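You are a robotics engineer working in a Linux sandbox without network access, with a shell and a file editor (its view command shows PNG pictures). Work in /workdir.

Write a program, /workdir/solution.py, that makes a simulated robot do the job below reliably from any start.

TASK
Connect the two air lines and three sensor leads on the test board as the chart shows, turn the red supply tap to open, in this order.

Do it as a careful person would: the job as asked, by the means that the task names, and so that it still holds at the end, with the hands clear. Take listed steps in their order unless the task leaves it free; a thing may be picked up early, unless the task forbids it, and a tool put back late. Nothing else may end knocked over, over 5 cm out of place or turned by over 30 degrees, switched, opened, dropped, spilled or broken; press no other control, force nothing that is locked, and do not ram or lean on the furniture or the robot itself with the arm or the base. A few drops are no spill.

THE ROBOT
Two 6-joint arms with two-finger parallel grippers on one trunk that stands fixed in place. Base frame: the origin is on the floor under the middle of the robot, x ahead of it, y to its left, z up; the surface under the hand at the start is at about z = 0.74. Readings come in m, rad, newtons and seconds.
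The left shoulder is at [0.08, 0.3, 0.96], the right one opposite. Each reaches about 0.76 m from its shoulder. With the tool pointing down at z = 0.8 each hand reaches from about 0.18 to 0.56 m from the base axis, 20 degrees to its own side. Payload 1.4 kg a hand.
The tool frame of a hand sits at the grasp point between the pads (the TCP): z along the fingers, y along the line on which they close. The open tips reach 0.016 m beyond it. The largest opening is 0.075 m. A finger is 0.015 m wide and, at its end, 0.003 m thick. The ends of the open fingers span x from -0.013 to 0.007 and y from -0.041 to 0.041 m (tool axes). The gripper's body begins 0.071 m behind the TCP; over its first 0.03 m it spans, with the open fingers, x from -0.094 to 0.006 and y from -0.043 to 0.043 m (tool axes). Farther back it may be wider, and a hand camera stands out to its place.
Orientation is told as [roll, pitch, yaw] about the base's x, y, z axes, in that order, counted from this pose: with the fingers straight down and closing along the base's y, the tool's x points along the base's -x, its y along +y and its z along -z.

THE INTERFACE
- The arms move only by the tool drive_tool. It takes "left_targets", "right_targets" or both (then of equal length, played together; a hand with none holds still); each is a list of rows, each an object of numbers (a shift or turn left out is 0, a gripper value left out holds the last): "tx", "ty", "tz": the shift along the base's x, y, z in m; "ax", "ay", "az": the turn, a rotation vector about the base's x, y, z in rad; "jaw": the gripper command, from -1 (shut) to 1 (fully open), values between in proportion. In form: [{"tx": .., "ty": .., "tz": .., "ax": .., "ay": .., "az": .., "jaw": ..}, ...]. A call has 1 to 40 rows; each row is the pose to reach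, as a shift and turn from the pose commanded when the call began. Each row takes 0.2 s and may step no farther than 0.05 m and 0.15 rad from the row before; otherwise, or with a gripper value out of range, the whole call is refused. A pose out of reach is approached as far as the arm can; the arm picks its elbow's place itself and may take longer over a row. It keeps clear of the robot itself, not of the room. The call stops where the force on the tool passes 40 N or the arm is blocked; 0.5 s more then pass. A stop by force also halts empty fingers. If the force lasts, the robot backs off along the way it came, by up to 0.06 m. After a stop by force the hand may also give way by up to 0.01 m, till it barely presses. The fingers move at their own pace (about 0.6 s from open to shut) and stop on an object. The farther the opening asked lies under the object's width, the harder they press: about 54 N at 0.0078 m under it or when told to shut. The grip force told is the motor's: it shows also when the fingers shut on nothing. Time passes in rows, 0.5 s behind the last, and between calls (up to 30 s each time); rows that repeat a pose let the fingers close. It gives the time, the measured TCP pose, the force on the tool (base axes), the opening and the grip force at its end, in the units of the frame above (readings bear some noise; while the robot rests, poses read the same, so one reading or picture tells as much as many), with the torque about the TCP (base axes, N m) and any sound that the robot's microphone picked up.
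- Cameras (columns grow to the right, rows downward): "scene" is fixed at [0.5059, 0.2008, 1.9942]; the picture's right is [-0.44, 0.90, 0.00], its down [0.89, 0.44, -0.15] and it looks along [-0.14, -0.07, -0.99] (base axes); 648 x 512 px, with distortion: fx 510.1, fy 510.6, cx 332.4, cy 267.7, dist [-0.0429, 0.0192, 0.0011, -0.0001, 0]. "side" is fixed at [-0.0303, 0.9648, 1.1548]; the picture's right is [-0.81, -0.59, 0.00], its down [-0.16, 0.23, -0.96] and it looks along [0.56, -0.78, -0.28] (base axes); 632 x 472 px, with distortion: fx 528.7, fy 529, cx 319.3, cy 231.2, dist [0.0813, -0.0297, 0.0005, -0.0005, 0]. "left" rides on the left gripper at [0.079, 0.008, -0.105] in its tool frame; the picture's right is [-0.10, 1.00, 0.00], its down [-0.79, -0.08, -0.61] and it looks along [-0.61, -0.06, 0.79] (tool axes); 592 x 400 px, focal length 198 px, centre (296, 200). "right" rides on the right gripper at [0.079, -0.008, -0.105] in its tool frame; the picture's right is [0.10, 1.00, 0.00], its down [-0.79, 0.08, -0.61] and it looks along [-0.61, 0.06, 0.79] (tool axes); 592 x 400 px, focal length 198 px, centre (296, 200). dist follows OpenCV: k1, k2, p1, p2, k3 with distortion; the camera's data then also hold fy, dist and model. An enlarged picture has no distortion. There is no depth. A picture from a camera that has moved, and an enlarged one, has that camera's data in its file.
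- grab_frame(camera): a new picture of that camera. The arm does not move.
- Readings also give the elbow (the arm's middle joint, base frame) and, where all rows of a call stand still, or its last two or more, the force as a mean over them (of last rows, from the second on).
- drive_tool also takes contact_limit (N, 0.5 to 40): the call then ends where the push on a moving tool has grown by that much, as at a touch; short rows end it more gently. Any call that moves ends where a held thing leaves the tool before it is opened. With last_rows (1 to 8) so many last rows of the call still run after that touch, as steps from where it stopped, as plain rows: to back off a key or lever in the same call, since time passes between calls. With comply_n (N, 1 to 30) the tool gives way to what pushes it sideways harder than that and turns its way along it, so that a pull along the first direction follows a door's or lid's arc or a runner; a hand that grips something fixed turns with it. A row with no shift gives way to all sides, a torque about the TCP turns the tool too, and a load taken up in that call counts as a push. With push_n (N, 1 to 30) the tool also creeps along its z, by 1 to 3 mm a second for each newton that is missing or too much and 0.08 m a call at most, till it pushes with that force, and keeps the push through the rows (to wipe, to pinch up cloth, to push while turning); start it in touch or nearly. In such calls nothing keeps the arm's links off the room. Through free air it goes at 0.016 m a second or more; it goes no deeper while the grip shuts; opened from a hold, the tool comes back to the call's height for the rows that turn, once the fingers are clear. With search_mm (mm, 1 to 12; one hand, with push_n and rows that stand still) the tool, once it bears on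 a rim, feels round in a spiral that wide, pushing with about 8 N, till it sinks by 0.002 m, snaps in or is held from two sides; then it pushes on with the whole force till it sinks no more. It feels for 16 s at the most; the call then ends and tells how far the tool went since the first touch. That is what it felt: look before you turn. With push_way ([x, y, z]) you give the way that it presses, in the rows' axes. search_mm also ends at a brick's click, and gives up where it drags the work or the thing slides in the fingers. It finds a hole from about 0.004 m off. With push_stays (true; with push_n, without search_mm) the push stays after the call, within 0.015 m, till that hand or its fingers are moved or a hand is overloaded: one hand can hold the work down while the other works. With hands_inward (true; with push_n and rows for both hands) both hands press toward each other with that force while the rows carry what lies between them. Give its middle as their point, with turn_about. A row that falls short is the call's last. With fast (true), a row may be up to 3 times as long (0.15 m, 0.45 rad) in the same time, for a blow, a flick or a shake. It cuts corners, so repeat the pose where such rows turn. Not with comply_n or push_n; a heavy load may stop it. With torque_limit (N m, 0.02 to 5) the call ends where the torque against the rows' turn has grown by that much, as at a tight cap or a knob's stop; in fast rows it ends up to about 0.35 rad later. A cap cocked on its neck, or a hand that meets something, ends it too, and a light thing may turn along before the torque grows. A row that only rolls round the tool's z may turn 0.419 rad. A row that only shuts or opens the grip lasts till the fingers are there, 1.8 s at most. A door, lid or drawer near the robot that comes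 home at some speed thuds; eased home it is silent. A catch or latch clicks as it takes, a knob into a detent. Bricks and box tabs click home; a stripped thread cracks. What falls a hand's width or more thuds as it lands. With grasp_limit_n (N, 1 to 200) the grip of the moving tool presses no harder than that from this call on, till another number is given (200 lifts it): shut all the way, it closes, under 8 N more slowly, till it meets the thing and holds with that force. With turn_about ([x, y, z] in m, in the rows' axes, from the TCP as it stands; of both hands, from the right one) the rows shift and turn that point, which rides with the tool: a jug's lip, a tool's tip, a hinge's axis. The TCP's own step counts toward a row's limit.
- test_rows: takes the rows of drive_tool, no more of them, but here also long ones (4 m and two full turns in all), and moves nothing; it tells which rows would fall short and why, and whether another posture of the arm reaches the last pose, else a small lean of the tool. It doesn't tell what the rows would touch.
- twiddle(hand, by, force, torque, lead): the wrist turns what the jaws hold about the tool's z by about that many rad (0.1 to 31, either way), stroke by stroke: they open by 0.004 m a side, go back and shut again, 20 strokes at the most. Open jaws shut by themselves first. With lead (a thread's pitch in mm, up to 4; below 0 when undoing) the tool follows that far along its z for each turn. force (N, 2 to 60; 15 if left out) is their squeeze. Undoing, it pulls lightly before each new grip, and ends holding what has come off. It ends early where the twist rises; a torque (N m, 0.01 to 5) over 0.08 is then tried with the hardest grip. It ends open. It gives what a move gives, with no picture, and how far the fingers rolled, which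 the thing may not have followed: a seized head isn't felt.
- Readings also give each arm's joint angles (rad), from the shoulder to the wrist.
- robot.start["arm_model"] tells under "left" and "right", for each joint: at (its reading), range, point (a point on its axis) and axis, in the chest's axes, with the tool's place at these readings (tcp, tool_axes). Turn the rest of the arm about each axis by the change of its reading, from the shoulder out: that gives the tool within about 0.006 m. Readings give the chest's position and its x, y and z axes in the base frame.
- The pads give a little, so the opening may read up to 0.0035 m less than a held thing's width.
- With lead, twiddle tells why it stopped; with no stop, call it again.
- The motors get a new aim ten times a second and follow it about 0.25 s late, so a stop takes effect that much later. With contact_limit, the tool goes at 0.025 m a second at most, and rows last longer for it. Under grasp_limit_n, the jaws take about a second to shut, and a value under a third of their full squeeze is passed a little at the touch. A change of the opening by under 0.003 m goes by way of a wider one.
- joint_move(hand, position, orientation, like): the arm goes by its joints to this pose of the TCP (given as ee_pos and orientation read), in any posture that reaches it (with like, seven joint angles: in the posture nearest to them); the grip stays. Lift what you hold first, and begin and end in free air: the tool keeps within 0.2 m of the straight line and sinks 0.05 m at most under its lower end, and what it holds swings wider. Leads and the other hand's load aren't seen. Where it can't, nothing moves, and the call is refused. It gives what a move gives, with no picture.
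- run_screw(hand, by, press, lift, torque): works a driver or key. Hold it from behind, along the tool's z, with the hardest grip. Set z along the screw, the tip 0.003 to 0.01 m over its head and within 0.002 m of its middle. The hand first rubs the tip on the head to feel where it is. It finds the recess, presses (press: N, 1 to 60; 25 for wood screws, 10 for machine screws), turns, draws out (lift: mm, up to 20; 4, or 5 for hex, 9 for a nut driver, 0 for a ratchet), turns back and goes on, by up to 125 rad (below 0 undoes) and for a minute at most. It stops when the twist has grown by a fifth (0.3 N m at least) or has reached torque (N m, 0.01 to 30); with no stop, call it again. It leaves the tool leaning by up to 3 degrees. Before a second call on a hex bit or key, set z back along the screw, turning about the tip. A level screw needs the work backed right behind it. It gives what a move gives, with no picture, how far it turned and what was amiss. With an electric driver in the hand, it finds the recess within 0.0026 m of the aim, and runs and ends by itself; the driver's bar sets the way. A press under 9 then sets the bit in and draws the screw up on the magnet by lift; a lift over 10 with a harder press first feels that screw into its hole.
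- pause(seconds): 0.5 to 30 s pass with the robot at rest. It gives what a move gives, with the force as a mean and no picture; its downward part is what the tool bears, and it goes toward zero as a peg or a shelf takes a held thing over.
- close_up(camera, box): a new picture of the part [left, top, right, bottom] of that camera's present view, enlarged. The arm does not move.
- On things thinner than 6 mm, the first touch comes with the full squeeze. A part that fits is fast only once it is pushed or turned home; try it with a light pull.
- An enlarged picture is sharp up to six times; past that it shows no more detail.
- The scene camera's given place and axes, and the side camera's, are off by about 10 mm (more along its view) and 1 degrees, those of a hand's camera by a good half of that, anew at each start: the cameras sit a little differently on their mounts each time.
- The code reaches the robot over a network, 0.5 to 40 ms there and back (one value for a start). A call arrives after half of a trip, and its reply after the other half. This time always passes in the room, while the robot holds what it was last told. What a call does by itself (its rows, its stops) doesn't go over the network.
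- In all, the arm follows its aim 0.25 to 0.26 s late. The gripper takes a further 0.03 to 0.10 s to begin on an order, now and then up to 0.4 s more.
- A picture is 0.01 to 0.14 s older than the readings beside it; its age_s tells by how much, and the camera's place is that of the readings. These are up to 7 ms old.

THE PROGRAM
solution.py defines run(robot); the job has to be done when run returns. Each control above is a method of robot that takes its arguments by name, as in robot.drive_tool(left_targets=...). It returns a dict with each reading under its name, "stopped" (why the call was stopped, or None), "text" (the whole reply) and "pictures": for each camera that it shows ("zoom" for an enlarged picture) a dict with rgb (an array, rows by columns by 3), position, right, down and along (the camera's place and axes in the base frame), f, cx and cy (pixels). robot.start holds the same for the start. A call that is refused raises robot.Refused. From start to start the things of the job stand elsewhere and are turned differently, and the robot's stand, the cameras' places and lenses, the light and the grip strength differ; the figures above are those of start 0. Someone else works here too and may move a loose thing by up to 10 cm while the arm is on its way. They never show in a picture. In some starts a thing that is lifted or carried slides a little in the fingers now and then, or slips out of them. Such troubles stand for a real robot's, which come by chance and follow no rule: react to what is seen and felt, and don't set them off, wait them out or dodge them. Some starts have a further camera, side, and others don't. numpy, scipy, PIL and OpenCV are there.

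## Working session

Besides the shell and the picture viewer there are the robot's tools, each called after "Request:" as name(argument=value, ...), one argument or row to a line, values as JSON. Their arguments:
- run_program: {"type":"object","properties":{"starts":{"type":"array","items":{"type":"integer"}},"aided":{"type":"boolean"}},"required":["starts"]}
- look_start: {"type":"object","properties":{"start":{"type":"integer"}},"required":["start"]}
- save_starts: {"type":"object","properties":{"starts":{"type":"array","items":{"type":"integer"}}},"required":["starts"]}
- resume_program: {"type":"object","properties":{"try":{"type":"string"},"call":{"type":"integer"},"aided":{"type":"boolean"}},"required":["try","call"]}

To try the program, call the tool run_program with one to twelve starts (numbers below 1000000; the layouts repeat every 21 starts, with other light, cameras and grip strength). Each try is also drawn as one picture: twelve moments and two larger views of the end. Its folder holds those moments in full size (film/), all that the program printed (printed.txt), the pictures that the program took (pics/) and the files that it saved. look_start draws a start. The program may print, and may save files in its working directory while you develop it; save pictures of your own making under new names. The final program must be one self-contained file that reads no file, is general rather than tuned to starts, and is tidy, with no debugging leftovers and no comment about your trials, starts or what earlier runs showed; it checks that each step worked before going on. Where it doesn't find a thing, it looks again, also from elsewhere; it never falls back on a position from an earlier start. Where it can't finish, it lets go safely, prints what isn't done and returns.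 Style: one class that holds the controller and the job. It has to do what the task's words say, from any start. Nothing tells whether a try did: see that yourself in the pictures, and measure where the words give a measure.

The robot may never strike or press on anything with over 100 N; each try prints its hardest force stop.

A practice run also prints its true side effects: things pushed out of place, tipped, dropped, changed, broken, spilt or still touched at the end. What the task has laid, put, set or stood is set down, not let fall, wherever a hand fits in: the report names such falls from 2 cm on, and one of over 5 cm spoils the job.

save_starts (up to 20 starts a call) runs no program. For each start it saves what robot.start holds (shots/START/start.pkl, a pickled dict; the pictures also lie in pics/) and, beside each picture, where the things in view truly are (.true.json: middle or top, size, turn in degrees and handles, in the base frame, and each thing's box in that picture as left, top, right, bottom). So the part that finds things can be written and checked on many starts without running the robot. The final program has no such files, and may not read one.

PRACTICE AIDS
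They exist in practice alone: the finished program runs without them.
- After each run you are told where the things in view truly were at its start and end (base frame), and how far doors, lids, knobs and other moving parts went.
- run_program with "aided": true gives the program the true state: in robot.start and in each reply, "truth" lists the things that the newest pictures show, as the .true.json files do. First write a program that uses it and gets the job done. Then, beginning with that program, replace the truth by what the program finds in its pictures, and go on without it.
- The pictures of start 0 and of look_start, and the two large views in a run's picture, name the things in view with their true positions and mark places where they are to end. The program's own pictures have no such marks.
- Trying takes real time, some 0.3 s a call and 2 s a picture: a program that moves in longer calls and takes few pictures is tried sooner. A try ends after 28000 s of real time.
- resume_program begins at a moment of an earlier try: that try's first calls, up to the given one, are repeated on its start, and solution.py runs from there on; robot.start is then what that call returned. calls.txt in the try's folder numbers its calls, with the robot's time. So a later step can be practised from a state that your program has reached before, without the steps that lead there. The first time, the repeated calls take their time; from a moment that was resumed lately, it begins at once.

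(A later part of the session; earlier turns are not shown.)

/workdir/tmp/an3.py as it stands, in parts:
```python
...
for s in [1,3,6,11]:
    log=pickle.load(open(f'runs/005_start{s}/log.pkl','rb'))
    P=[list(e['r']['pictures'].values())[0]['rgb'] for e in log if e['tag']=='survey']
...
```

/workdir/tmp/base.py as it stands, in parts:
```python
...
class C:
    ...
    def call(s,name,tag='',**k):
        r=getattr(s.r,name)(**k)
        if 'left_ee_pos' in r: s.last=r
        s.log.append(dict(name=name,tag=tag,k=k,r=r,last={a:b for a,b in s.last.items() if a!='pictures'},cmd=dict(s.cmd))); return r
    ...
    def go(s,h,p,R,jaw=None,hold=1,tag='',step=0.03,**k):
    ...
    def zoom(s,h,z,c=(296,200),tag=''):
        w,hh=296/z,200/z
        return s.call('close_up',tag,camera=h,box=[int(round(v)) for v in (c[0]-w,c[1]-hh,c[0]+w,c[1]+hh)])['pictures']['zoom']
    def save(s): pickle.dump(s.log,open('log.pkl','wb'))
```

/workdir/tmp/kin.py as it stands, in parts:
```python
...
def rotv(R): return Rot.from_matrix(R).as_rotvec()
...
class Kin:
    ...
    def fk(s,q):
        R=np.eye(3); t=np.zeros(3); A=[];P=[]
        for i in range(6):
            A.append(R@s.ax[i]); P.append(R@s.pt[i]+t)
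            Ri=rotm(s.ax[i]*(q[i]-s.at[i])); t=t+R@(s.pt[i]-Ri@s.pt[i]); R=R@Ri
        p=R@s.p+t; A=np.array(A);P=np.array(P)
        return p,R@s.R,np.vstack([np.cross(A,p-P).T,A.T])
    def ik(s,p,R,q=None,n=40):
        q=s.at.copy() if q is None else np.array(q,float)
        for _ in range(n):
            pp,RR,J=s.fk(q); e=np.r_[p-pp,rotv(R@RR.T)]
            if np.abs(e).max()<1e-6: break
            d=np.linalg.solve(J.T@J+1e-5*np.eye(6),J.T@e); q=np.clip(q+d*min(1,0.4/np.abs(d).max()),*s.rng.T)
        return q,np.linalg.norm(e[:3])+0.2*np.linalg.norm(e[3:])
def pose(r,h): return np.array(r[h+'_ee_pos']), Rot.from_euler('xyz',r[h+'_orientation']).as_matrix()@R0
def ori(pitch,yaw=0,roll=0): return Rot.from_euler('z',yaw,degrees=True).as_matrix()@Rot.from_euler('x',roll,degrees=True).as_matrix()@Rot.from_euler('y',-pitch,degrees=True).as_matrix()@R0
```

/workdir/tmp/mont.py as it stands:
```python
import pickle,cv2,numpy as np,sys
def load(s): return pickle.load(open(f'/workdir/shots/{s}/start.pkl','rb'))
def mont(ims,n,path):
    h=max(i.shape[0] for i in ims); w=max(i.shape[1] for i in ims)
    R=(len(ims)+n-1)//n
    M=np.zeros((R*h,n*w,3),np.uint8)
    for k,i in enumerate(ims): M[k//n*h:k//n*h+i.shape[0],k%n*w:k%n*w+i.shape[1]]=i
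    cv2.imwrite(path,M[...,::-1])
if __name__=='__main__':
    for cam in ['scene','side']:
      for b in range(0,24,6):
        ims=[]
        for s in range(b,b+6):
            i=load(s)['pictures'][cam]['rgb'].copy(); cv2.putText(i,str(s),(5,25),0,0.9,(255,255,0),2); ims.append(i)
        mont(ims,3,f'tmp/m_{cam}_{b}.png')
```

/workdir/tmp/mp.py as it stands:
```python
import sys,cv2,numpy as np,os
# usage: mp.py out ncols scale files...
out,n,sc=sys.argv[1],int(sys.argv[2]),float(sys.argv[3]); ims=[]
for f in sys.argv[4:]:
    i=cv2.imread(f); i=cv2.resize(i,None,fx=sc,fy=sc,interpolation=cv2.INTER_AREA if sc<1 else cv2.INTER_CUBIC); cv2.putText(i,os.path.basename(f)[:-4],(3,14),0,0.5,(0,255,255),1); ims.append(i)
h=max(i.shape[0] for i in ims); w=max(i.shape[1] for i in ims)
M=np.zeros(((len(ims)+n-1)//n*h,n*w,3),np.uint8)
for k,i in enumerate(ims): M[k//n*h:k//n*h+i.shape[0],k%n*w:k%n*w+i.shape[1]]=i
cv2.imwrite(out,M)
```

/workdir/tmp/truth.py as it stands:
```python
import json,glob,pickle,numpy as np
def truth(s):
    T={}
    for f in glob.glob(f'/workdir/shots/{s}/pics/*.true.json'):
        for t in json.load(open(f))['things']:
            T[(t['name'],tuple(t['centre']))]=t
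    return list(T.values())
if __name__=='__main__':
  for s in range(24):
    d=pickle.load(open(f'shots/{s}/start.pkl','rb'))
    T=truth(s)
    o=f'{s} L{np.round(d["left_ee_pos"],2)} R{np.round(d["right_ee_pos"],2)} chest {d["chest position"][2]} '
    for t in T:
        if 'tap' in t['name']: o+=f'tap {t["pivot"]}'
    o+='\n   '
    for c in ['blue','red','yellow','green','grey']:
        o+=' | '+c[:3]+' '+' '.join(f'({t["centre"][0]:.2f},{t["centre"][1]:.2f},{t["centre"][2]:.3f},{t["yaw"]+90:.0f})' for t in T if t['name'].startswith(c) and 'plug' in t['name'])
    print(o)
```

View /workdir/tmp/a.png

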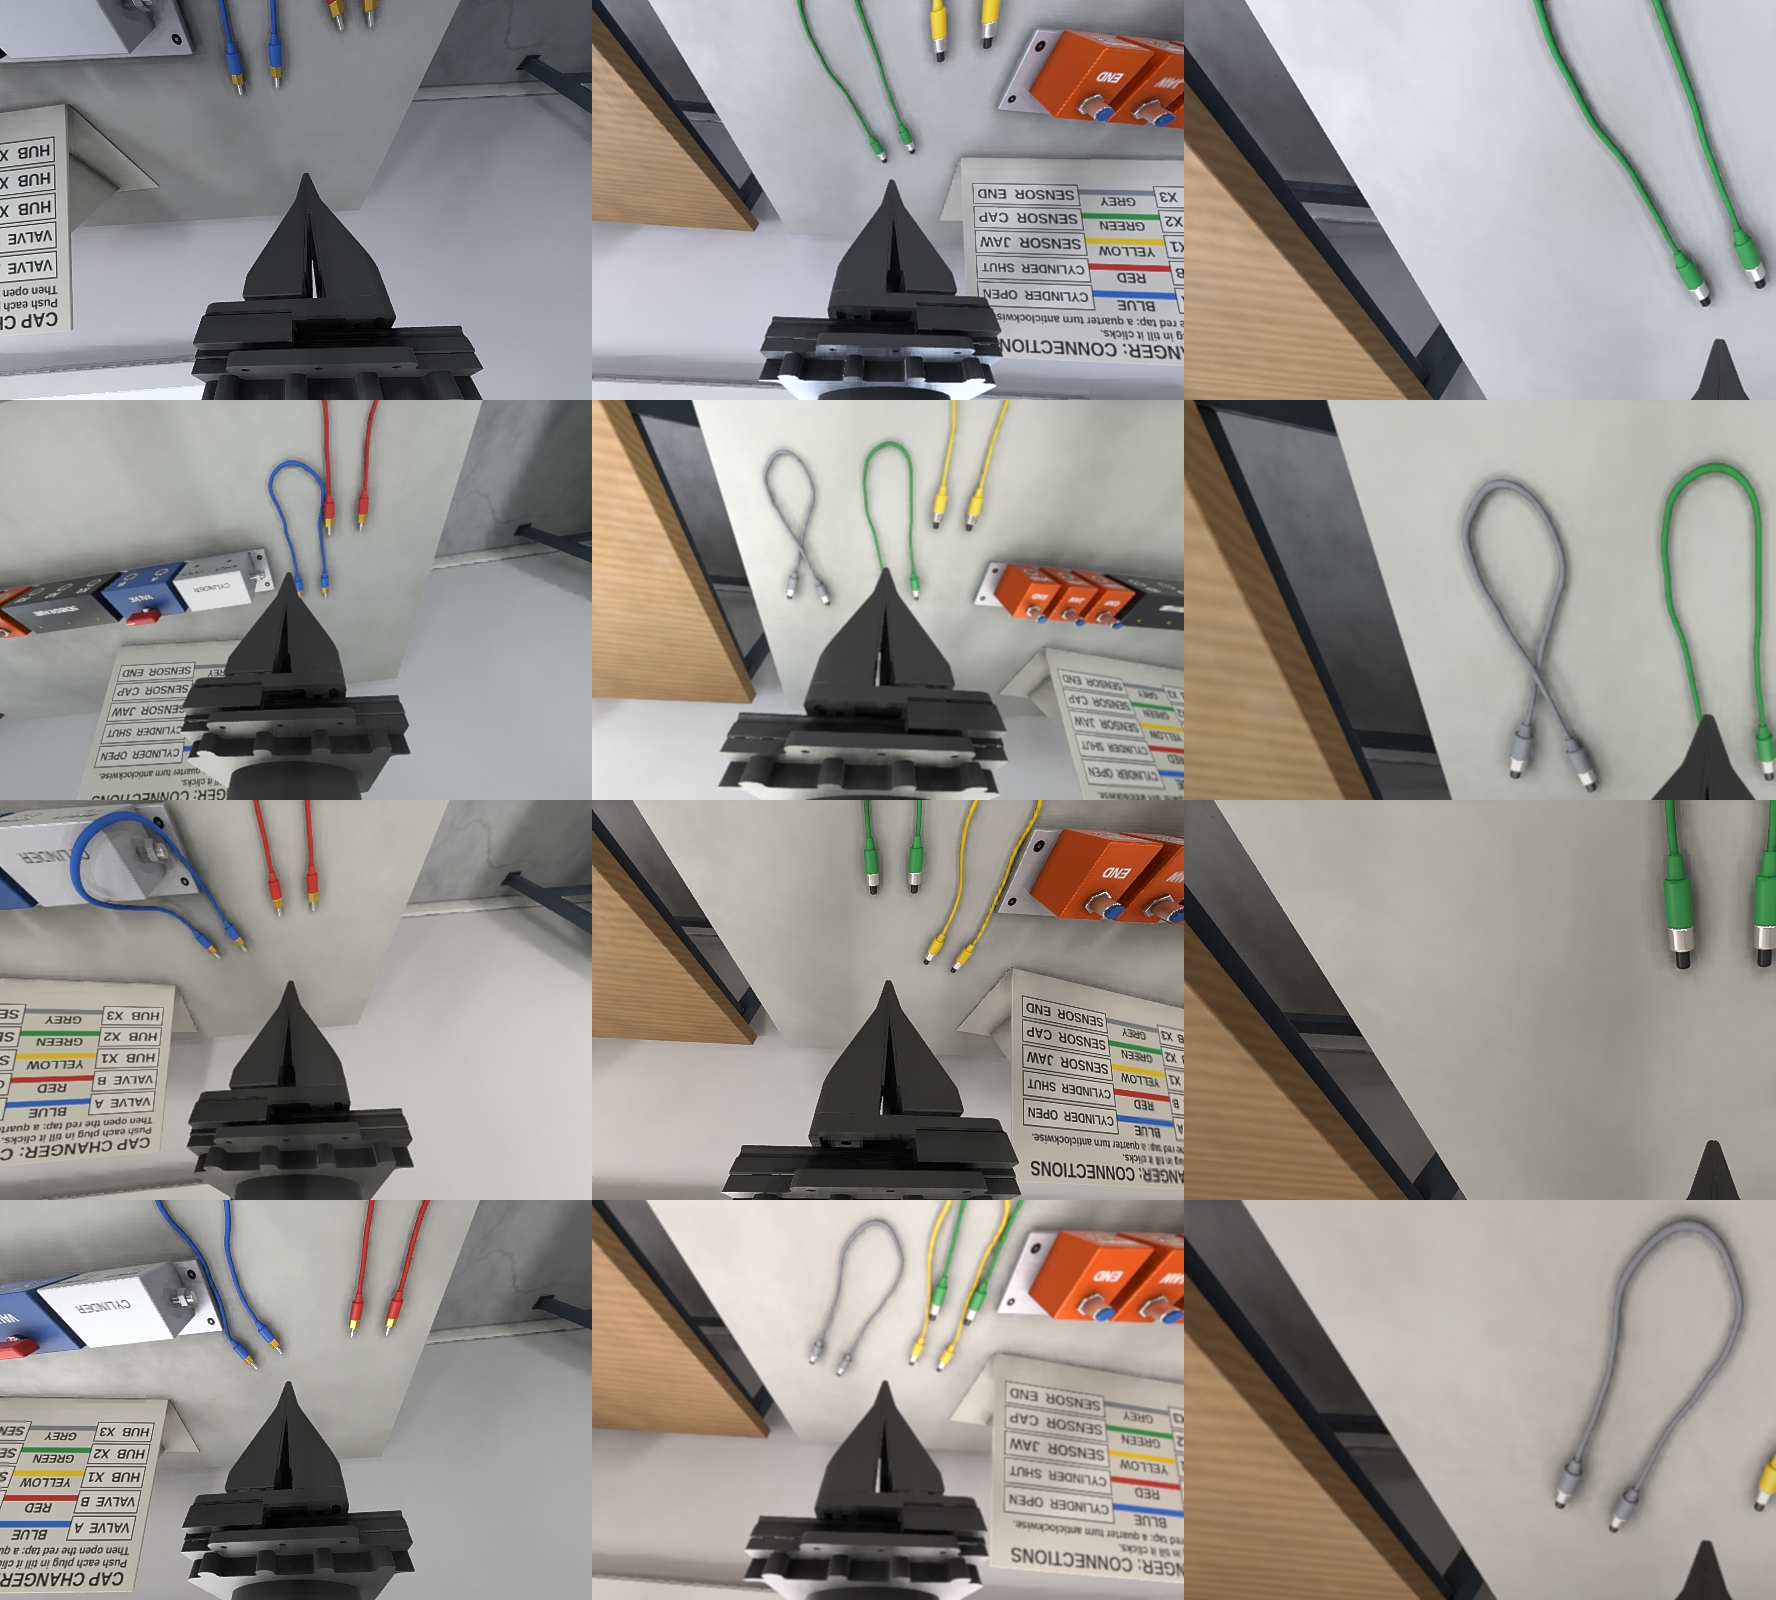

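View /workdir/tmp/b.png

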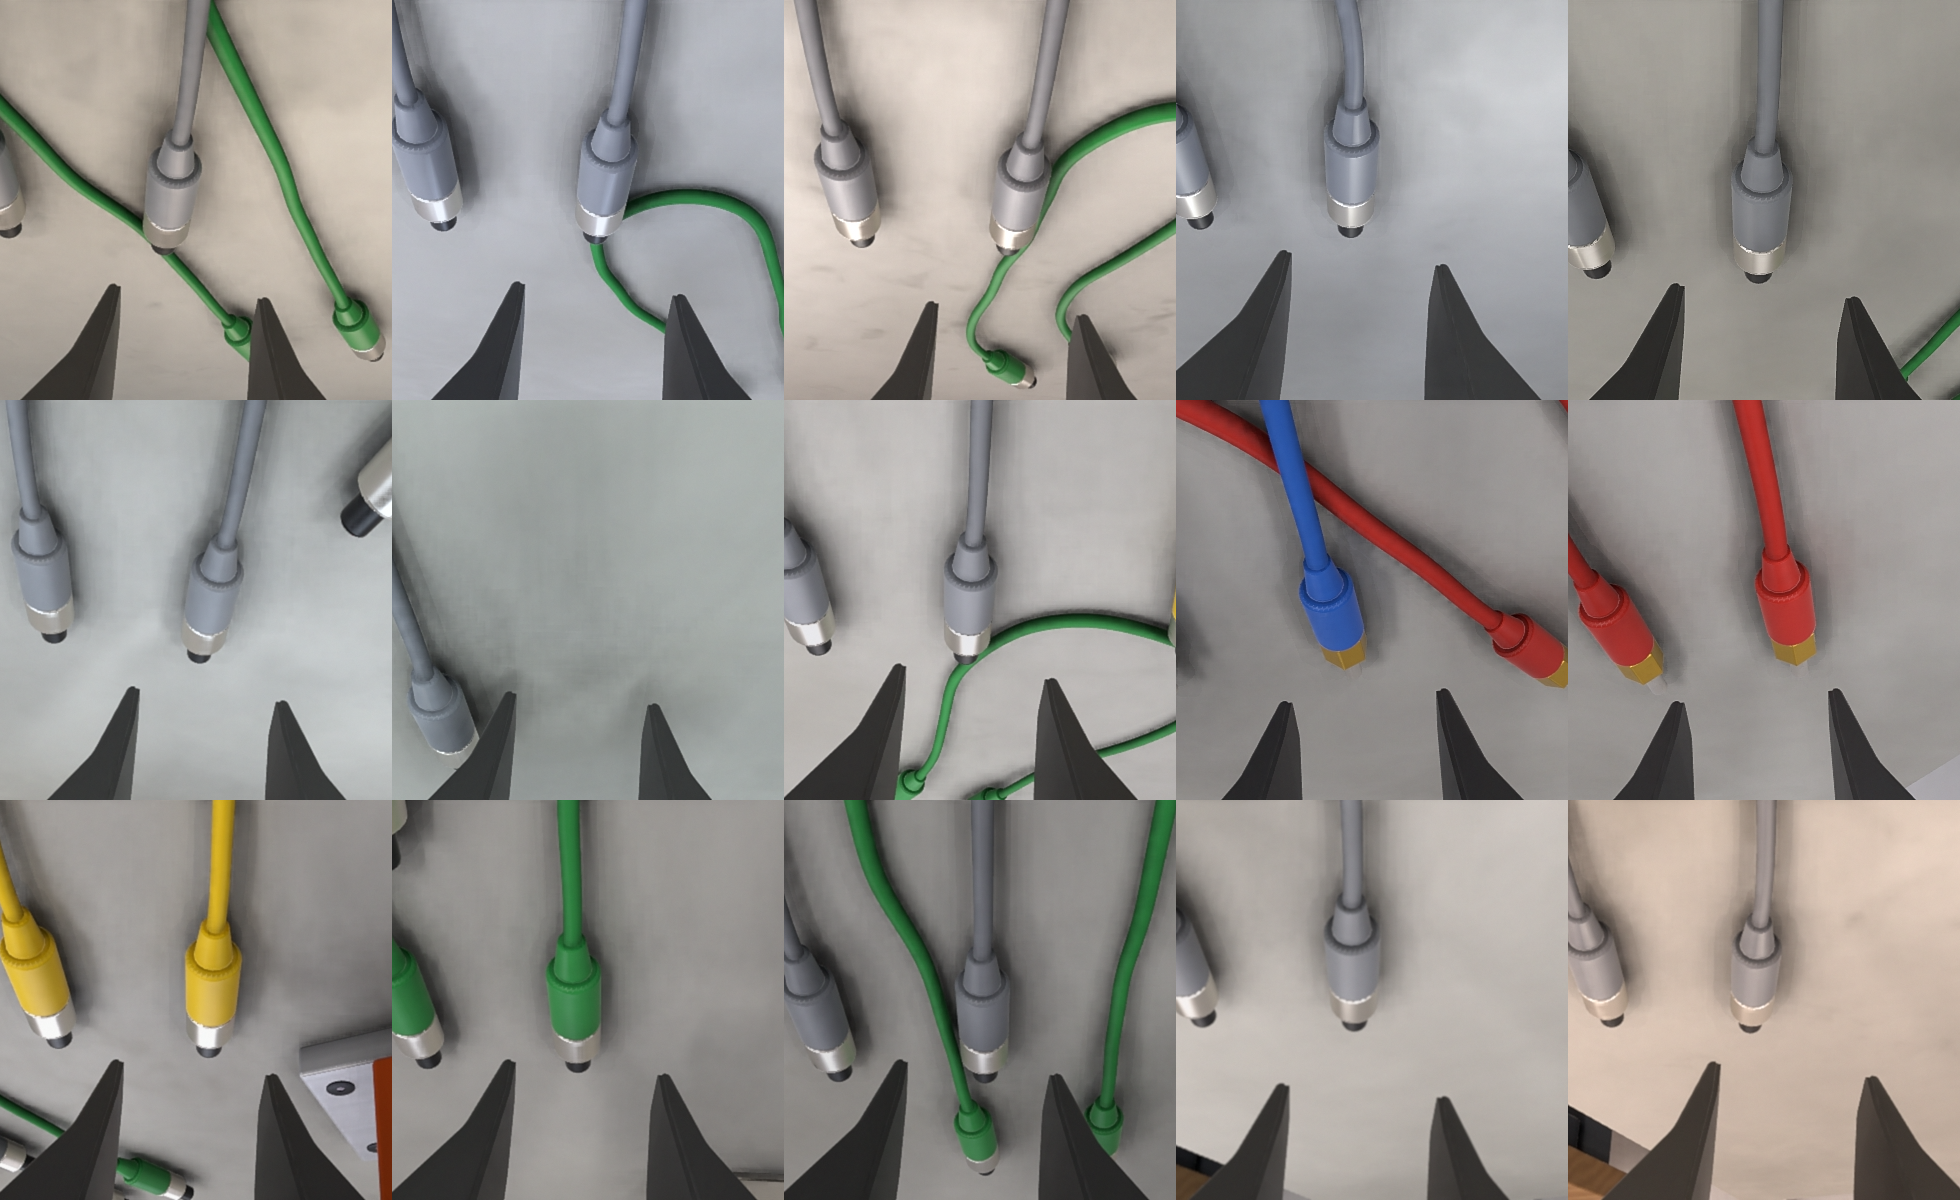

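```bash
cd /workdir; cat >> tmp/base.py <<'E'
    def settle(s,h,p,R,n=4,tol=0.0008,jaw=None,tag='',**k):
        K=s.K[h]; D=np.array([0.008,0.019,0.013,0.020,0.014,0.015]); B=np.array([0.001,-0.001,-0.006,0.001,0.001,0.001])
        for i in range(n):
            q=s.q(h); qt,_=K.ik(p,R,q); qc,_=K.ik(*s.cmd[h],q); e=qt-q
            pm,Rm=pose(s.last,h)
            if np.linalg.norm(pm-p)<tol and np.linalg.norm(rotv(R@Rm.T))<0.015: break
            new=np.where(np.abs(e)>0.0015,qt+B+np.sign(e)*D,qc)
            new=np.where((np.abs(e)>0.0015)&((new-qc)*np.sign(e)<0.5*np.abs(e)),qc+0.7*e,new)
            pp,RR,_=K.fk(new); r=s.go(h,pp,RR,jaw=jaw,tag=tag,**k)
            pm,Rm=pose(s.last,h); print('settle',tag,i,(pm-p)*1000,np.degrees(rotv(Rm@R.T)))
            if r['stopped']: break
E
cat tmp/kin.py tmp/base.py > solution.py; cat >> solution.py <<'E'
def run(robot):
    c=C(robot); T=robot.start['truth']
    def plug(col): return [t for t in T if t['name'].startswith(col) and 'plug' in t['name']][0]
    def look(h,P,z=6,tag=''):
        v=c.call('grab_frame',camera=h)['pictures'][h]; X=np.array([v['right'],v['down'],v['along']])@(P-v['position'])
        u=np.clip([296+198*X[0]/X[2],200+198*X[1]/X[2]],[296/z,200/z],[592-296/z,400-200/z]); c.zoom(h,z,u,tag)
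    # finger from the side
    c.go('left',[0.42,0.16,0.93],ori(0),jaw=-1); c.go('right',[0.36,-0.06,0.93],ori(0,0),jaw=1); c.go('right',[0.45,0.02,0.93],ori(45,80),hold=3)
    c.call('grab_frame','fing',camera='right'); look('right',np.array([0.44,0.16,0.96]),2,'fing')
    c.go('right',[0.4,-0.3,0.93],ori(0,0),jaw=-1)
    for h,col in (('left','blue'),('right','yellow')):
        t=plug(col); P=np.array(t['centre'])
        c.go(h,[P[0]+0.05,P[1],0.88],ori(0,0),jaw=-1); c.settle(h,np.array([P[0]+0.05,P[1],0.86]),ori(0,0),1); look(h,P,3,'top')
    h='left'
    c.go(h,[0.38,0.30,0.88],ori(35),jaw=1); c.settle(h,np.array([0.41,0.265,0.80]),ori(35),2); look(h,np.array([0.445,0.265,0.776]),3,'sock')
    c.go(h,[0.38,0.30,0.88],ori(30),jaw=1)
    for h,col,y in (('left','blue',0.24),('right','yellow',-0.085)):
        t=plug(col); a=t['yaw']+90; d=np.array([np.cos(np.radians(a)),np.sin(np.radians(a)),0]); p=np.array(t['centre'])-0.015*d
        c.go(h,np.r_[p[:2],0.86],ori(30,a),jaw=-0.1)
        c.settle(h,np.r_[p[:2],0.785],ori(30,a),tag='hov'); c.zoom(h,3,(296,170),'grasp')
        c.settle(h,np.r_[p[:2],0.764],ori(30,a),tag='low'); c.zoom(h,3,(296,170),'grasp')
        pc,Rc=c.cmd[h]
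        for i in range(5):
            pc=pc-[0,0,0.003]; r=c.go(h,pc,Rc); print('down',r[h+'_ee_pos'],r[h+'_orientation'],r[h+'_wrist_force'])
        r=c.go(h,pc+[0,0,0.005],Rc,jaw=-1,hold=5); print(r['text']); c.zoom(h,3,(296,170),'grasp')
        c.settle(h,np.r_[p[:2],0.80],ori(30,a),1)
        c.settle(h,np.array([0.37,y,0.80]),ori(30),1)
        c.settle(h,np.array([0.385,y,0.786]),ori(30),tag='pre'); c.zoom(h,3,(296,170),'grasp'); c.zoom(h,1.5,(296,170),'grasp');print(c.last['text'])
    c.save()
E
```

```text
(no output)
```

Request:
run_program(
  starts=[4],
  aided=true,
)

```text
start 4: the program ran to its end; ended at 70 s after 71 calls; force stops 0; side effects: tr blue line a is still touched; picture: runs/006_start4/film.png
truly, at the start (base frame, m): blue air line middle [0.276, 0.385, 0.744]; blue air plug middle [0.399, 0.404, 0.747], turned -93.0 degrees; blue air plug middle [0.396, 0.355, 0.747], turned -93.0 degrees; red air line middle [0.407, 0.531, 0.744]; red air plug middle [0.522, 0.577, 0.747], turned -80.0 degrees; red air plug middle [0.531, 0.527, 0.747], turned -80.0 degrees; yellow sensor lead middle [0.304, -0.284, 0.743]; yellow sensor plug middle [0.408, -0.221, 0.747], turned -70.0 degrees; yellow sensor plug middle [0.425, -0.268, 0.747], turned -70.0 degrees; green sensor lead middle [0.403, -0.313, 0.744]; green sensor plug middle [0.525, -0.307, 0.747], turned -99.0 degrees; green sensor plug middle [0.516, -0.357, 0.747], turned -100.0 degrees; grey sensor lead middle [0.544, -0.376, 0.743]; grey sensor plug middle [0.65, -0.339, 0.747], turned -130.0 degrees; grey sensor plug middle [0.618, -0.377, 0.747], turned -130.0 degrees; red supply tap middle [0.494, 0.215, 0.834], turned to 0.0 degrees (shut 0.0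, open 90.0)
truly, at the end (base frame, m): blue air line middle [0.241, 0.209, 0.736]; blue air plug middle [0.389, 0.24, 0.77], turned -89.0 degrees; blue air plug middle [0.251, 0.055, 0.751], turned -155.0 degrees; red air line middle [0.407, 0.531, 0.744]; red air plug middle [0.522, 0.577, 0.747], turned -80.0 degrees; red air plug middle [0.531, 0.527, 0.747], turned -80.0 degrees; yellow sensor lead middle [0.305, -0.284, 0.743]; yellow sensor plug middle [0.409, -0.221, 0.747], turned -70.0 degrees; yellow sensor plug middle [0.425, -0.268, 0.747], turned -70.0 degrees; green sensor lead middle [0.403, -0.313, 0.744]; green sensor plug middle [0.525, -0.307, 0.747], turned -99.0 degrees; green sensor plug middle [0.516, -0.357, 0.747], turned -100.0 degrees; grey sensor lead middle [0.544, -0.376, 0.743]; grey sensor plug middle [0.65, -0.339, 0.747], turned -130.0 degrees; grey sensor plug middle [0.618, -0.377, 0.747], turned -130.0 degrees; red supply tap middle [0.494, 0.215, 0.834], turned to 0.0 degrees (shut 0.0, open 90.0)
truly, parts that move: red supply tap turns from 0 (shut) to 90 (open) degrees: 0 at the start, 0 to 0 on the way, 0 at the end
4 -0.2697 -0.4   ] [ 0.1983 -0.2574 -0.2327]
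settle low 2 [-3.6046 -0.3697 -1.4   ] [-0.4005  0.8052  0.1116]
settle low 3 [-0.1046 -2.1697 -0.2   ] [ 0.0621  0.12   -0.0611]
down [0.3977, -0.2277, 0.7649] [-0.002, -0.539, 0.349] [2.4, 1.0, -0.5]
down [0.3997, -0.2268, 0.7657] [-0.003, -0.55, 0.351] [1.4, 0.2, 1.0]
down [0.402, -0.2263, 0.7663] [-0.006, -0.562, 0.353] [0.7, -0.2, 1.9]
down [0.4014, -0.227, 0.7637] [-0.006, -0.562, 0.353] [-0.2, 0.2, 2.6]
down [0.4009, -0.2271, 0.7617] [-0.007, -0.562, 0.351] [0.6, -0.3, 1.9]
clock: 63.3
left_ee_pos: [0.385, 0.2407, 0.7863]
left_orientation: [0.004, -0.524, 0.002]
left_wrist_force: [2.8, -0.8, -1.1]
left_mean force: [2.06, -1.05, -2.05]
left_torque: [-0.05, 0.06, 0.01]
left_width: 0.0133
left_gripper_force: 55.7
left_joint angles: [0.211, 0.278, 0.0, 2.428, -0.077, 1.681, 0.185]
left_elbow: [0.1485, 0.2843, 1.2157]
right_ee_pos: [0.404, -0.2264, 0.764]
right_orientation: [-0.009, -0.576, 0.352]
right_wrist_force: [-0.7, 0.0, -1.2]
right_mean force: [0.29, 0.3, 0.37]
right_torque: [-0.02, -0.08, -0.05]
right_width: 0.0
right_gripper_force: 42.7
right_joint angles: [0.19, 0.403, 0.0, 2.414, -0.248, 1.491, -0.138]
right_elbow: [0.1822, -0.2786, 1.2015]
right joints allow a turn about the tool's z of: [2.269, -1.92]
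chest position: [-0.0001, -0.0, 0.9599]
chest axes: [[1.0, 0.0, 0.0], [0.0, 1.0, 0.0], [0.0, 0.0, 1.0]]
settle  0 [3.5954 1.0303 3.6   ] [ 0.2018 -0.9876 -0.091 ]
settle  0 [-3.1  4.1  0.3] [ 0.1    -0.0793  1.146 ]
settle pre 0 [ 0.2  0.4 -1.2] [ 0.199   0.0906 -0.4585]
settle pre 1 [ 1.6  0.7 -0.5] [ 0.2474 -0.1955 -0.1428]
settle pre 2 [-2.2  1.2 -1.2] [-0.1034  0.4919  0.8599]
settle pre 3 [ 0.  -1.2 -1. ] [-0.1488  0.0918 -0.2577]
clock: 70.1
left_ee_pos: [0.3852, 0.241, 0.7867]
left_orientation: [0.005, -0.524, 0.002]
left_wrist_force: [0.9, -0.4, -2.2]
left_torque: [-0.05, 0.08, 0.01]
left_width: 0.0133
left_gripper_force: 54.7
left_joint angles: [0.211, 0.278, 0.0, 2.428, -0.077, 1.681, 0.185]
left_elbow: [0.1485, 0.2843, 1.2157]
right_ee_pos: [0.385, -0.0862, 0.785]
right_orientation: [-0.003, -0.522, -0.003]
right_wrist_force: [3.1, 0.9, -2.1]
right_torque: [-0.01, 0.06, 0.04]
right_width: 0.0
right_gripper_force: 42.4
right_joint angles: [0.653, 0.478, 0.0, 2.103, 0.134, 1.883, 0.59]
right_elbow: [0.1711, -0.2123, 1.1952]
right joints allow a turn about the tool's z of: [1.396, -2.793]
chest position: [-0.0001, -0.0, 0.9599]
chest axes: [[1.0, 0.0, 0.0], [0.0, 1.0, 0.0], [0.0, 0.0, 1.0]]
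```

```bash
cd /workdir; R=$(ls -d runs/*_start4 | tail -1); grep -E "^(settle|down|STOP|left_width|right_width|sound|.*gripper_f)" $R/printed.txt; python3 - <<E
import sys; sys.path.insert(0,'/workdir/tmp')
import pickle
from mont import mont
log=pickle.load(open('$R/log.pkl','rb'))
mont([list(e['r']['pictures'].values())[0]['rgb'] for e in log if e['tag'] in('fing','top','sock','grasp') and e['name'] in ('close_up','grab_frame')],3,'tmp/a.png')
E
```

```text
settle  0 [ 4.  -1.2  2.6] [ 0.0597 -0.6873  0.4014]
settle  0 [ 1.3 -0.1 -0.2] [ 0.0003 -0.2865  0.1146]
settle  0 [-3.4  0.7 -2.2] [-0.0945  0.6225 -0.0079]
settle  1 [-0.6  1.  -0.6] [ 0.1877 -0.1794  0.2463]
settle hov 0 [ 0.0794 -1.385  -1.1   ] [-0.1823  0.3304  0.0785]
settle hov 1 [1.7794 1.715  0.5   ] [ 0.1748 -0.4342 -0.0932]
settle hov 2 [-1.2206 -0.485  -1.    ] [ 0.0262  0.492  -0.094 ]
settle hov 3 [-1.8206  0.615  -1.3   ] [-0.0945  0.0965  0.1353]
settle low 0 [-0.6206 -0.585  -2.5   ] [-0.0825  0.3255 -0.0364]
settle low 1 [-0.0206 -0.385  -1.6   ] [0.0048 0.0915 0.0206]
settle low 2 [-3.2206  0.715  -1.6   ] [-0.109   0.8427  0.3941]
settle low 3 [-1.3206 -1.385  -0.6   ] [-0.1811  0.3311 -0.3226]
down [0.3853, 0.4045, 0.7643] [0.002, -0.531, -0.059] [1.5, 0.6, -1.6]
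down [0.3877, 0.4052, 0.7648] [0.007, -0.539, -0.063] [1.7, 0.7, -0.4]
down [0.3896, 0.4059, 0.7652] [0.012, -0.548, -0.066] [-0.2, 0.3, 1.1]
down [0.3927, 0.407, 0.7663] [0.019, -0.562, -0.07] [-0.2, 0.3, 1.9]
down [0.3936, 0.4072, 0.7638] [0.021, -0.564, -0.071] [0.2, 0.6, 2.4]
left_width: 0.0133
left_gripper_force: 55.3
right_width: 0.0
right_gripper_force: 42.4
settle  0 [4.1794 3.215  4.7   ] [ 0.5021 -0.7956  0.2248]
settle  0 [ 0.1 -2.8  0.9] [-0.0019 -0.3095 -0.6875]
settle pre 0 [-1.2 -1.5 -0.9] [-0.1492  0.4927 -0.0853]
settle pre 1 [-0.4 -0.6 -0.1] [0.1986 0.1489 0.1143]
left_width: 0.0133
left_gripper_force: 55.0
right_width: 0.0
right_gripper_force: 42.0
settle hov 0 [ 1.1954 -0.9697 -2.5   ] [-0.0209  0.6387  0.1671]
settle hov 1 [ 1.1954 -0.0697 -1.7   ] [-0.0118  0.0322  0.1681]
settle hov 2 [-2.3046  0.2303 -1.9   ] [-0.4415  0.4855 -0.1457]
settle hov 3 [-2.2046 -0.9697 -1.5   ] [-0.0359  0.3893  0.0532]
settle low 0 [-1.4046  0.3303 -3.    ] [-0.2624  0.4287  0.0539]
settle low 1 [ 1.7954 -0.2697 -0.4   ] [ 0.1983 -0.2574 -0.2327]
settle low 2 [-3.6046 -0.3697 -1.4   ] [-0.4005  0.8052  0.1116]
settle low 3 [-0.1046 -2.1697 -0.2   ] [ 0.0621  0.12   -0.0611]
down [0.3977, -0.2277, 0.7649] [-0.002, -0.539, 0.349] [2.4, 1.0, -0.5]
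down [0.3997, -0.2268, 0.7657] [-0.003, -0.55, 0.351] [1.4, 0.2, 1.0]
down [0.402, -0.2263, 0.7663] [-0.006, -0.562, 0.353] [0.7, -0.2, 1.9]
down [0.4014, -0.227, 0.7637] [-0.006, -0.562, 0.353] [-0.2, 0.2, 2.6]
down [0.4009, -0.2271, 0.7617] [-0.007, -0.562, 0.351] [0.6, -0.3, 1.9]
left_width: 0.0133
left_gripper_force: 55.7
right_width: 0.0
right_gripper_force: 42.7
settle  0 [3.5954 1.0303 3.6   ] [ 0.2018 -0.9876 -0.091 ]
settle  0 [-3.1  4.1  0.3] [ 0.1    -0.0793  1.146 ]
settle pre 0 [ 0.2  0.4 -1.2] [ 0.199   0.0906 -0.4585]
settle pre 1 [ 1.6  0.7 -0.5] [ 0.2474 -0.1955 -0.1428]
settle pre 2 [-2.2  1.2 -1.2] [-0.1034  0.4919  0.8599]
settle pre 3 [ 0.  -1.2 -1. ] [-0.1488  0.0918 -0.2577]
left_width: 0.0133
left_gripper_force: 54.7
right_width: 0.0
right_gripper_force: 42.4
```

View /workdir/tmp/a.png

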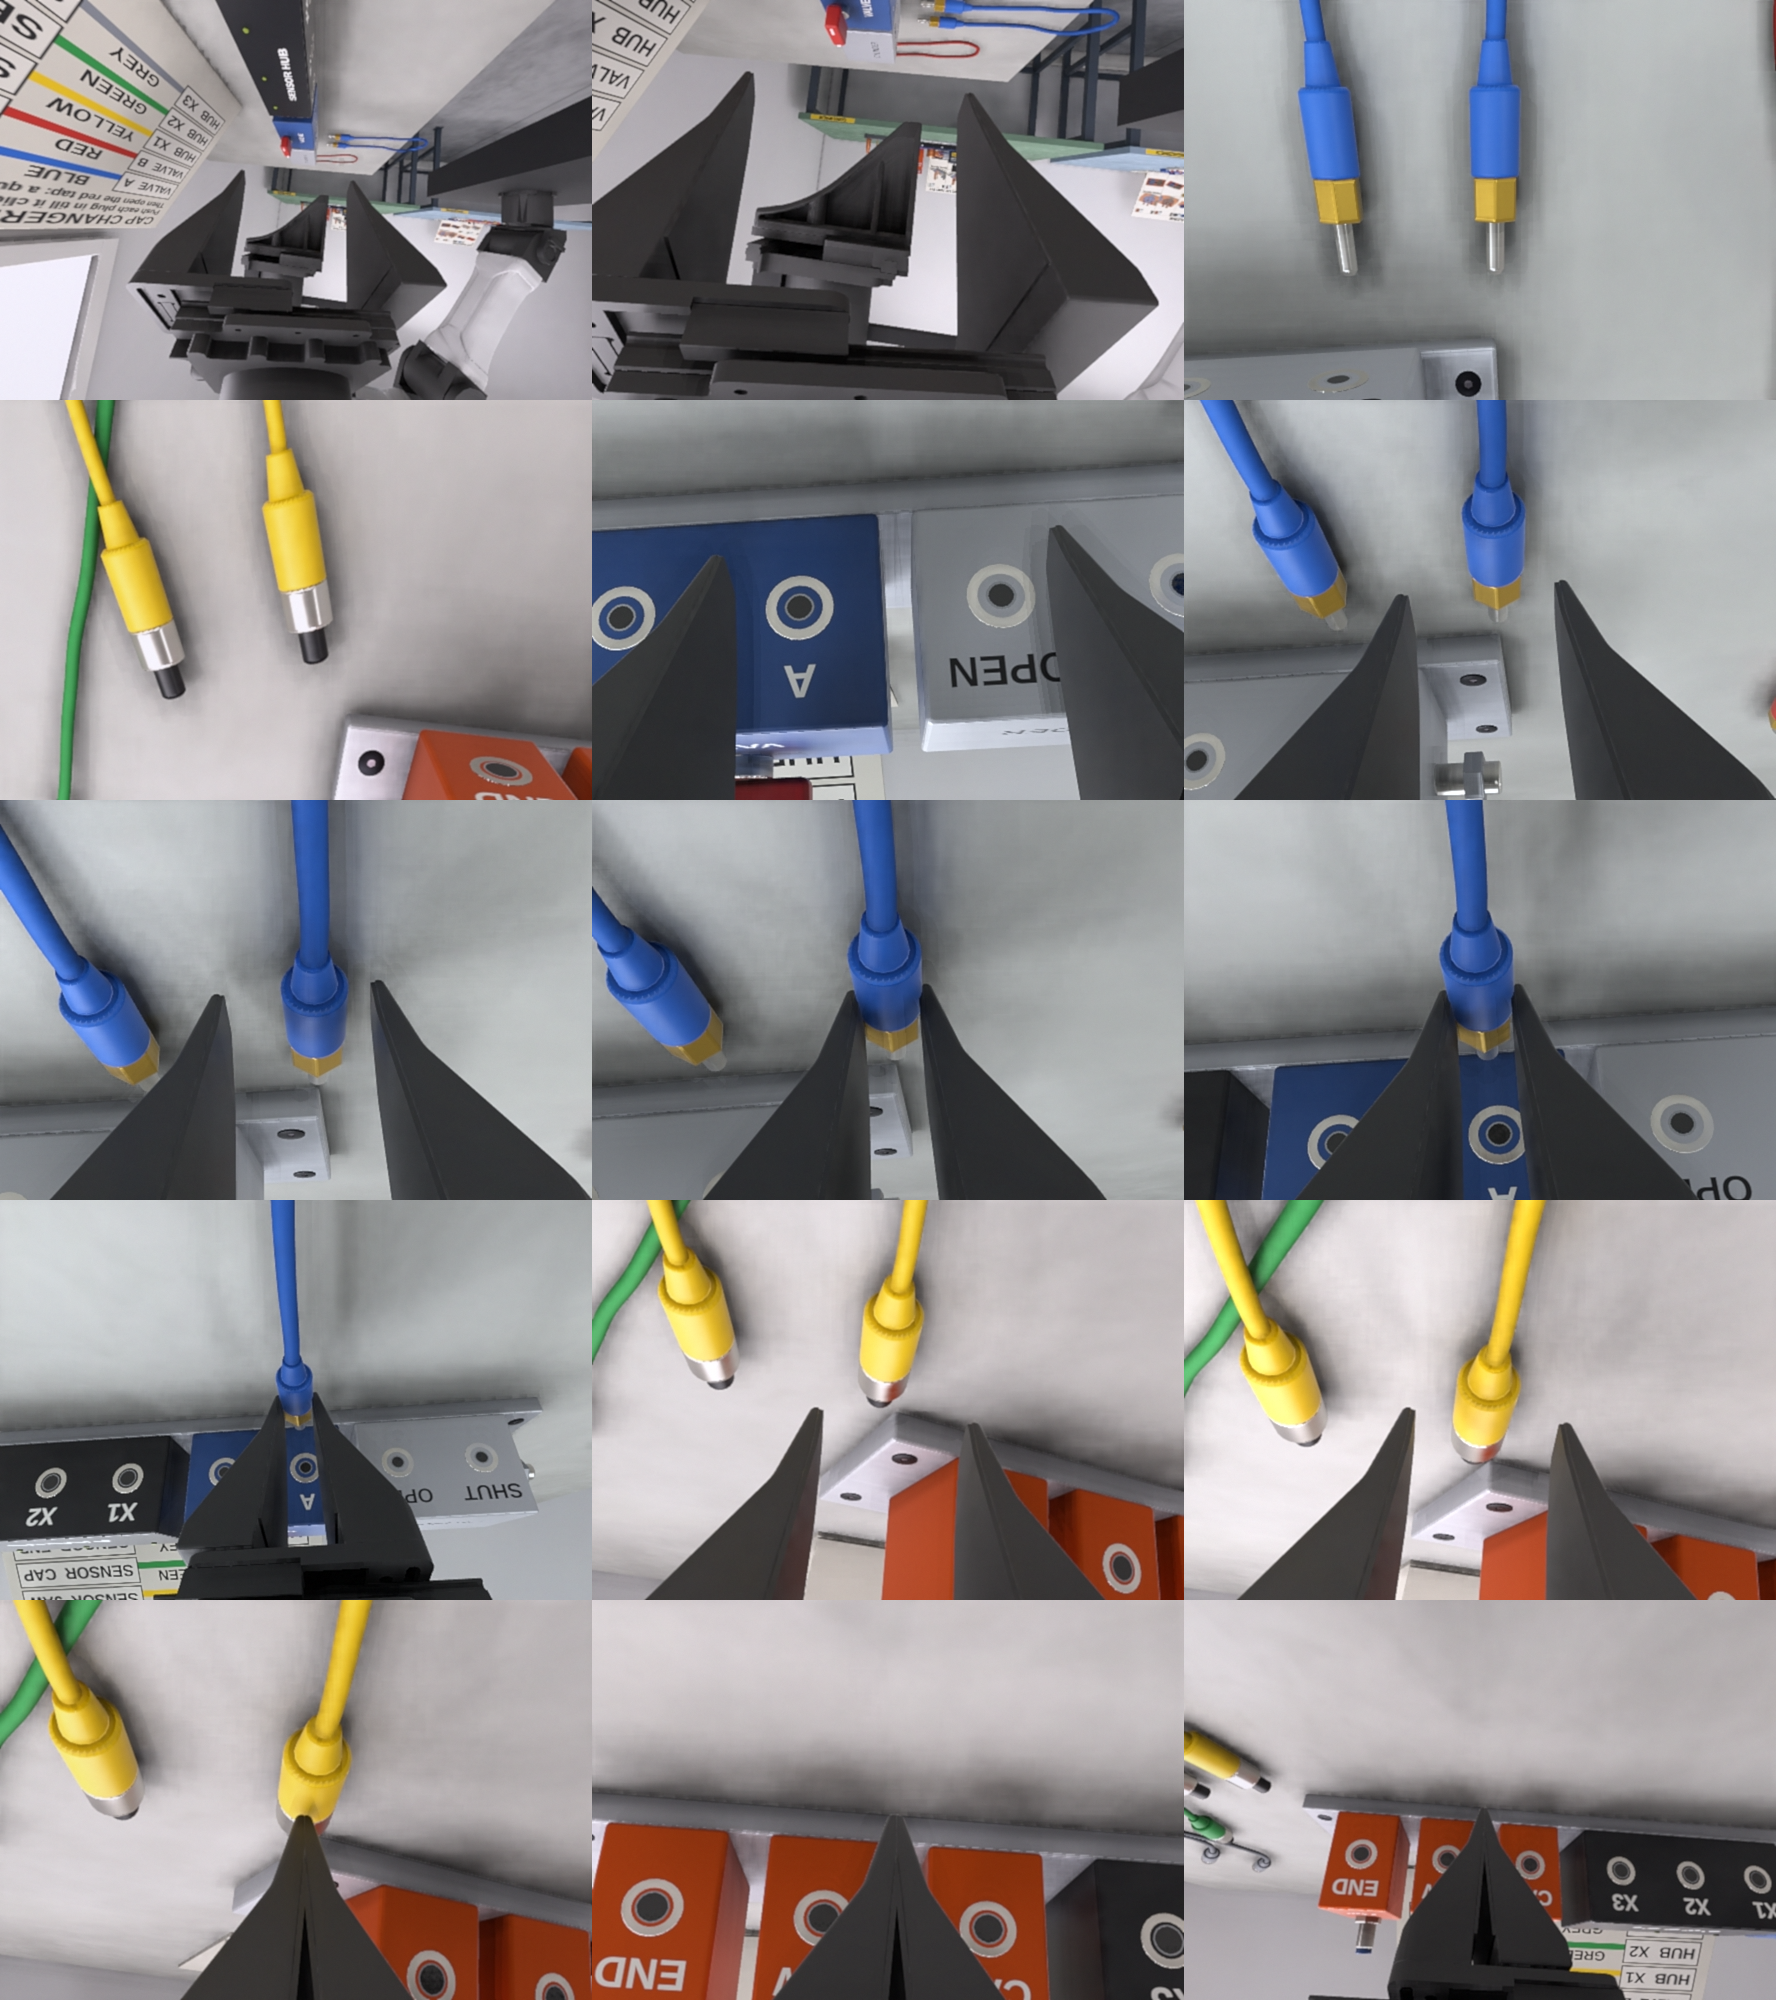

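```bash
cd /workdir; ls runs/006_start4/film; cd runs/006_start4/film; python3 /workdir/tmp/mp.py /workdir/tmp/a.png 3 0.9 $(ls | sed -n '6,9p;12p') ../pics/000_side.png
```

```text
00_0s.png
01_9s.png
02_15s.png
03_21s.png
04_27s.png
05_32s.png
06_45s.png
07_50s.png
08_56s.png
09_62s.png
10_67s.png
11_70s.png
```

View /workdir/tmp/a.png

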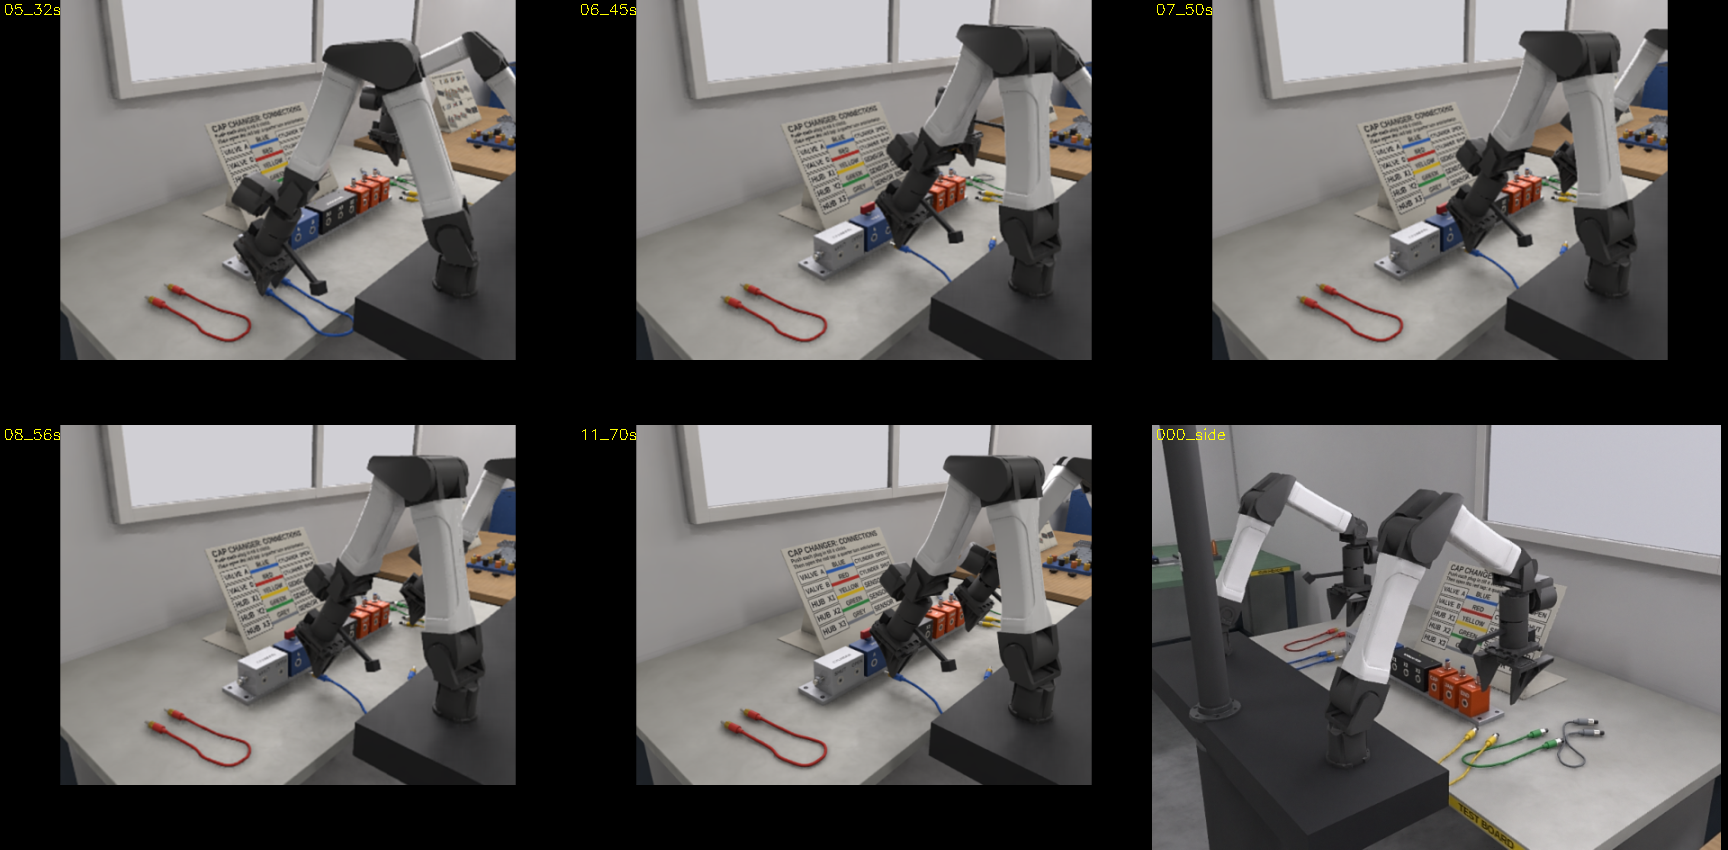

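```bash
cd /workdir; cat > tmp/an4.py <<'E'
import sys; sys.path.insert(0,'/workdir/tmp')
import pickle,cv2,numpy as np
from mont import mont
log=pickle.load(open('runs/006_start4/log.pkl','rb'))
tops=[e['r']['pictures']['zoom'] for e in log if e['tag']=='top']
ims=[]
for p,(cx,cy,a) in zip(tops,[(0.3975,0.38,-3),(0.4165,-0.2445,20)]):
    R=np.array([p['right'],p['down'],p['along']]); a=np.radians(a)
    u,v=np.meshgrid(np.arange(-500,500)*1e-4,np.arange(-350,450)*1e-4)
    P=np.stack([cx+u*np.cos(a)-v*np.sin(a),cy+u*np.sin(a)+v*np.cos(a),0*u+0.7475],-1)
    X=(P-p['position'])@R.T
    im=cv2.remap(p['rgb'],(p['f']*X[...,0]/X[...,2]+p['cx']-.5).astype('f4'),(p['f']*X[...,1]/X[...,2]+p['cy']-.5).astype('f4'),cv2.INTER_CUBIC)
    for k in range(0,1000,50): im[::4,k]=0
    for k in range(0,800,50): im[k,::4]=0
    ims.append(im)
for s in [0,6,10]:
    log=pickle.load(open(f'runs/005_start{s}/log.pkl','rb'))
    for e in log:
        if e['tag'][:1]==('hover',) and e['tag'][1]=='grey':
            I=cv2.GaussianBlur(e['r']['pictures']['zoom']['rgb'].astype('f4'),(0,0),0.7)[:,130:-130]; r=np.log((I[...,2]+5)/(I[...,0]+5)); r-=np.median(r)
            ims.append(np.repeat(np.clip(80+r*700,0,255).astype('u1')[...,None],3,2))
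ims=ims[:2]+[np.hstack(ims[2:])]
M=np.zeros((1200,2000,3),'u1'); M[:800,:1000]=ims[0]; M[:800,1000:]=ims[1]; M[800:,:ims[2].shape[1]]=ims[2]; cv2.imwrite('tmp/a.png',M[...,::-1])
E
python3 tmp/an4.py; python3 - <<'E'
import sys; sys.path.insert(0,'/workdir/tmp')
from truth import truth
for s in range(40):
    for t in truth(s):
        if 'chart' in t['name']: print(s,t)
E
```

```text
(no output)
```

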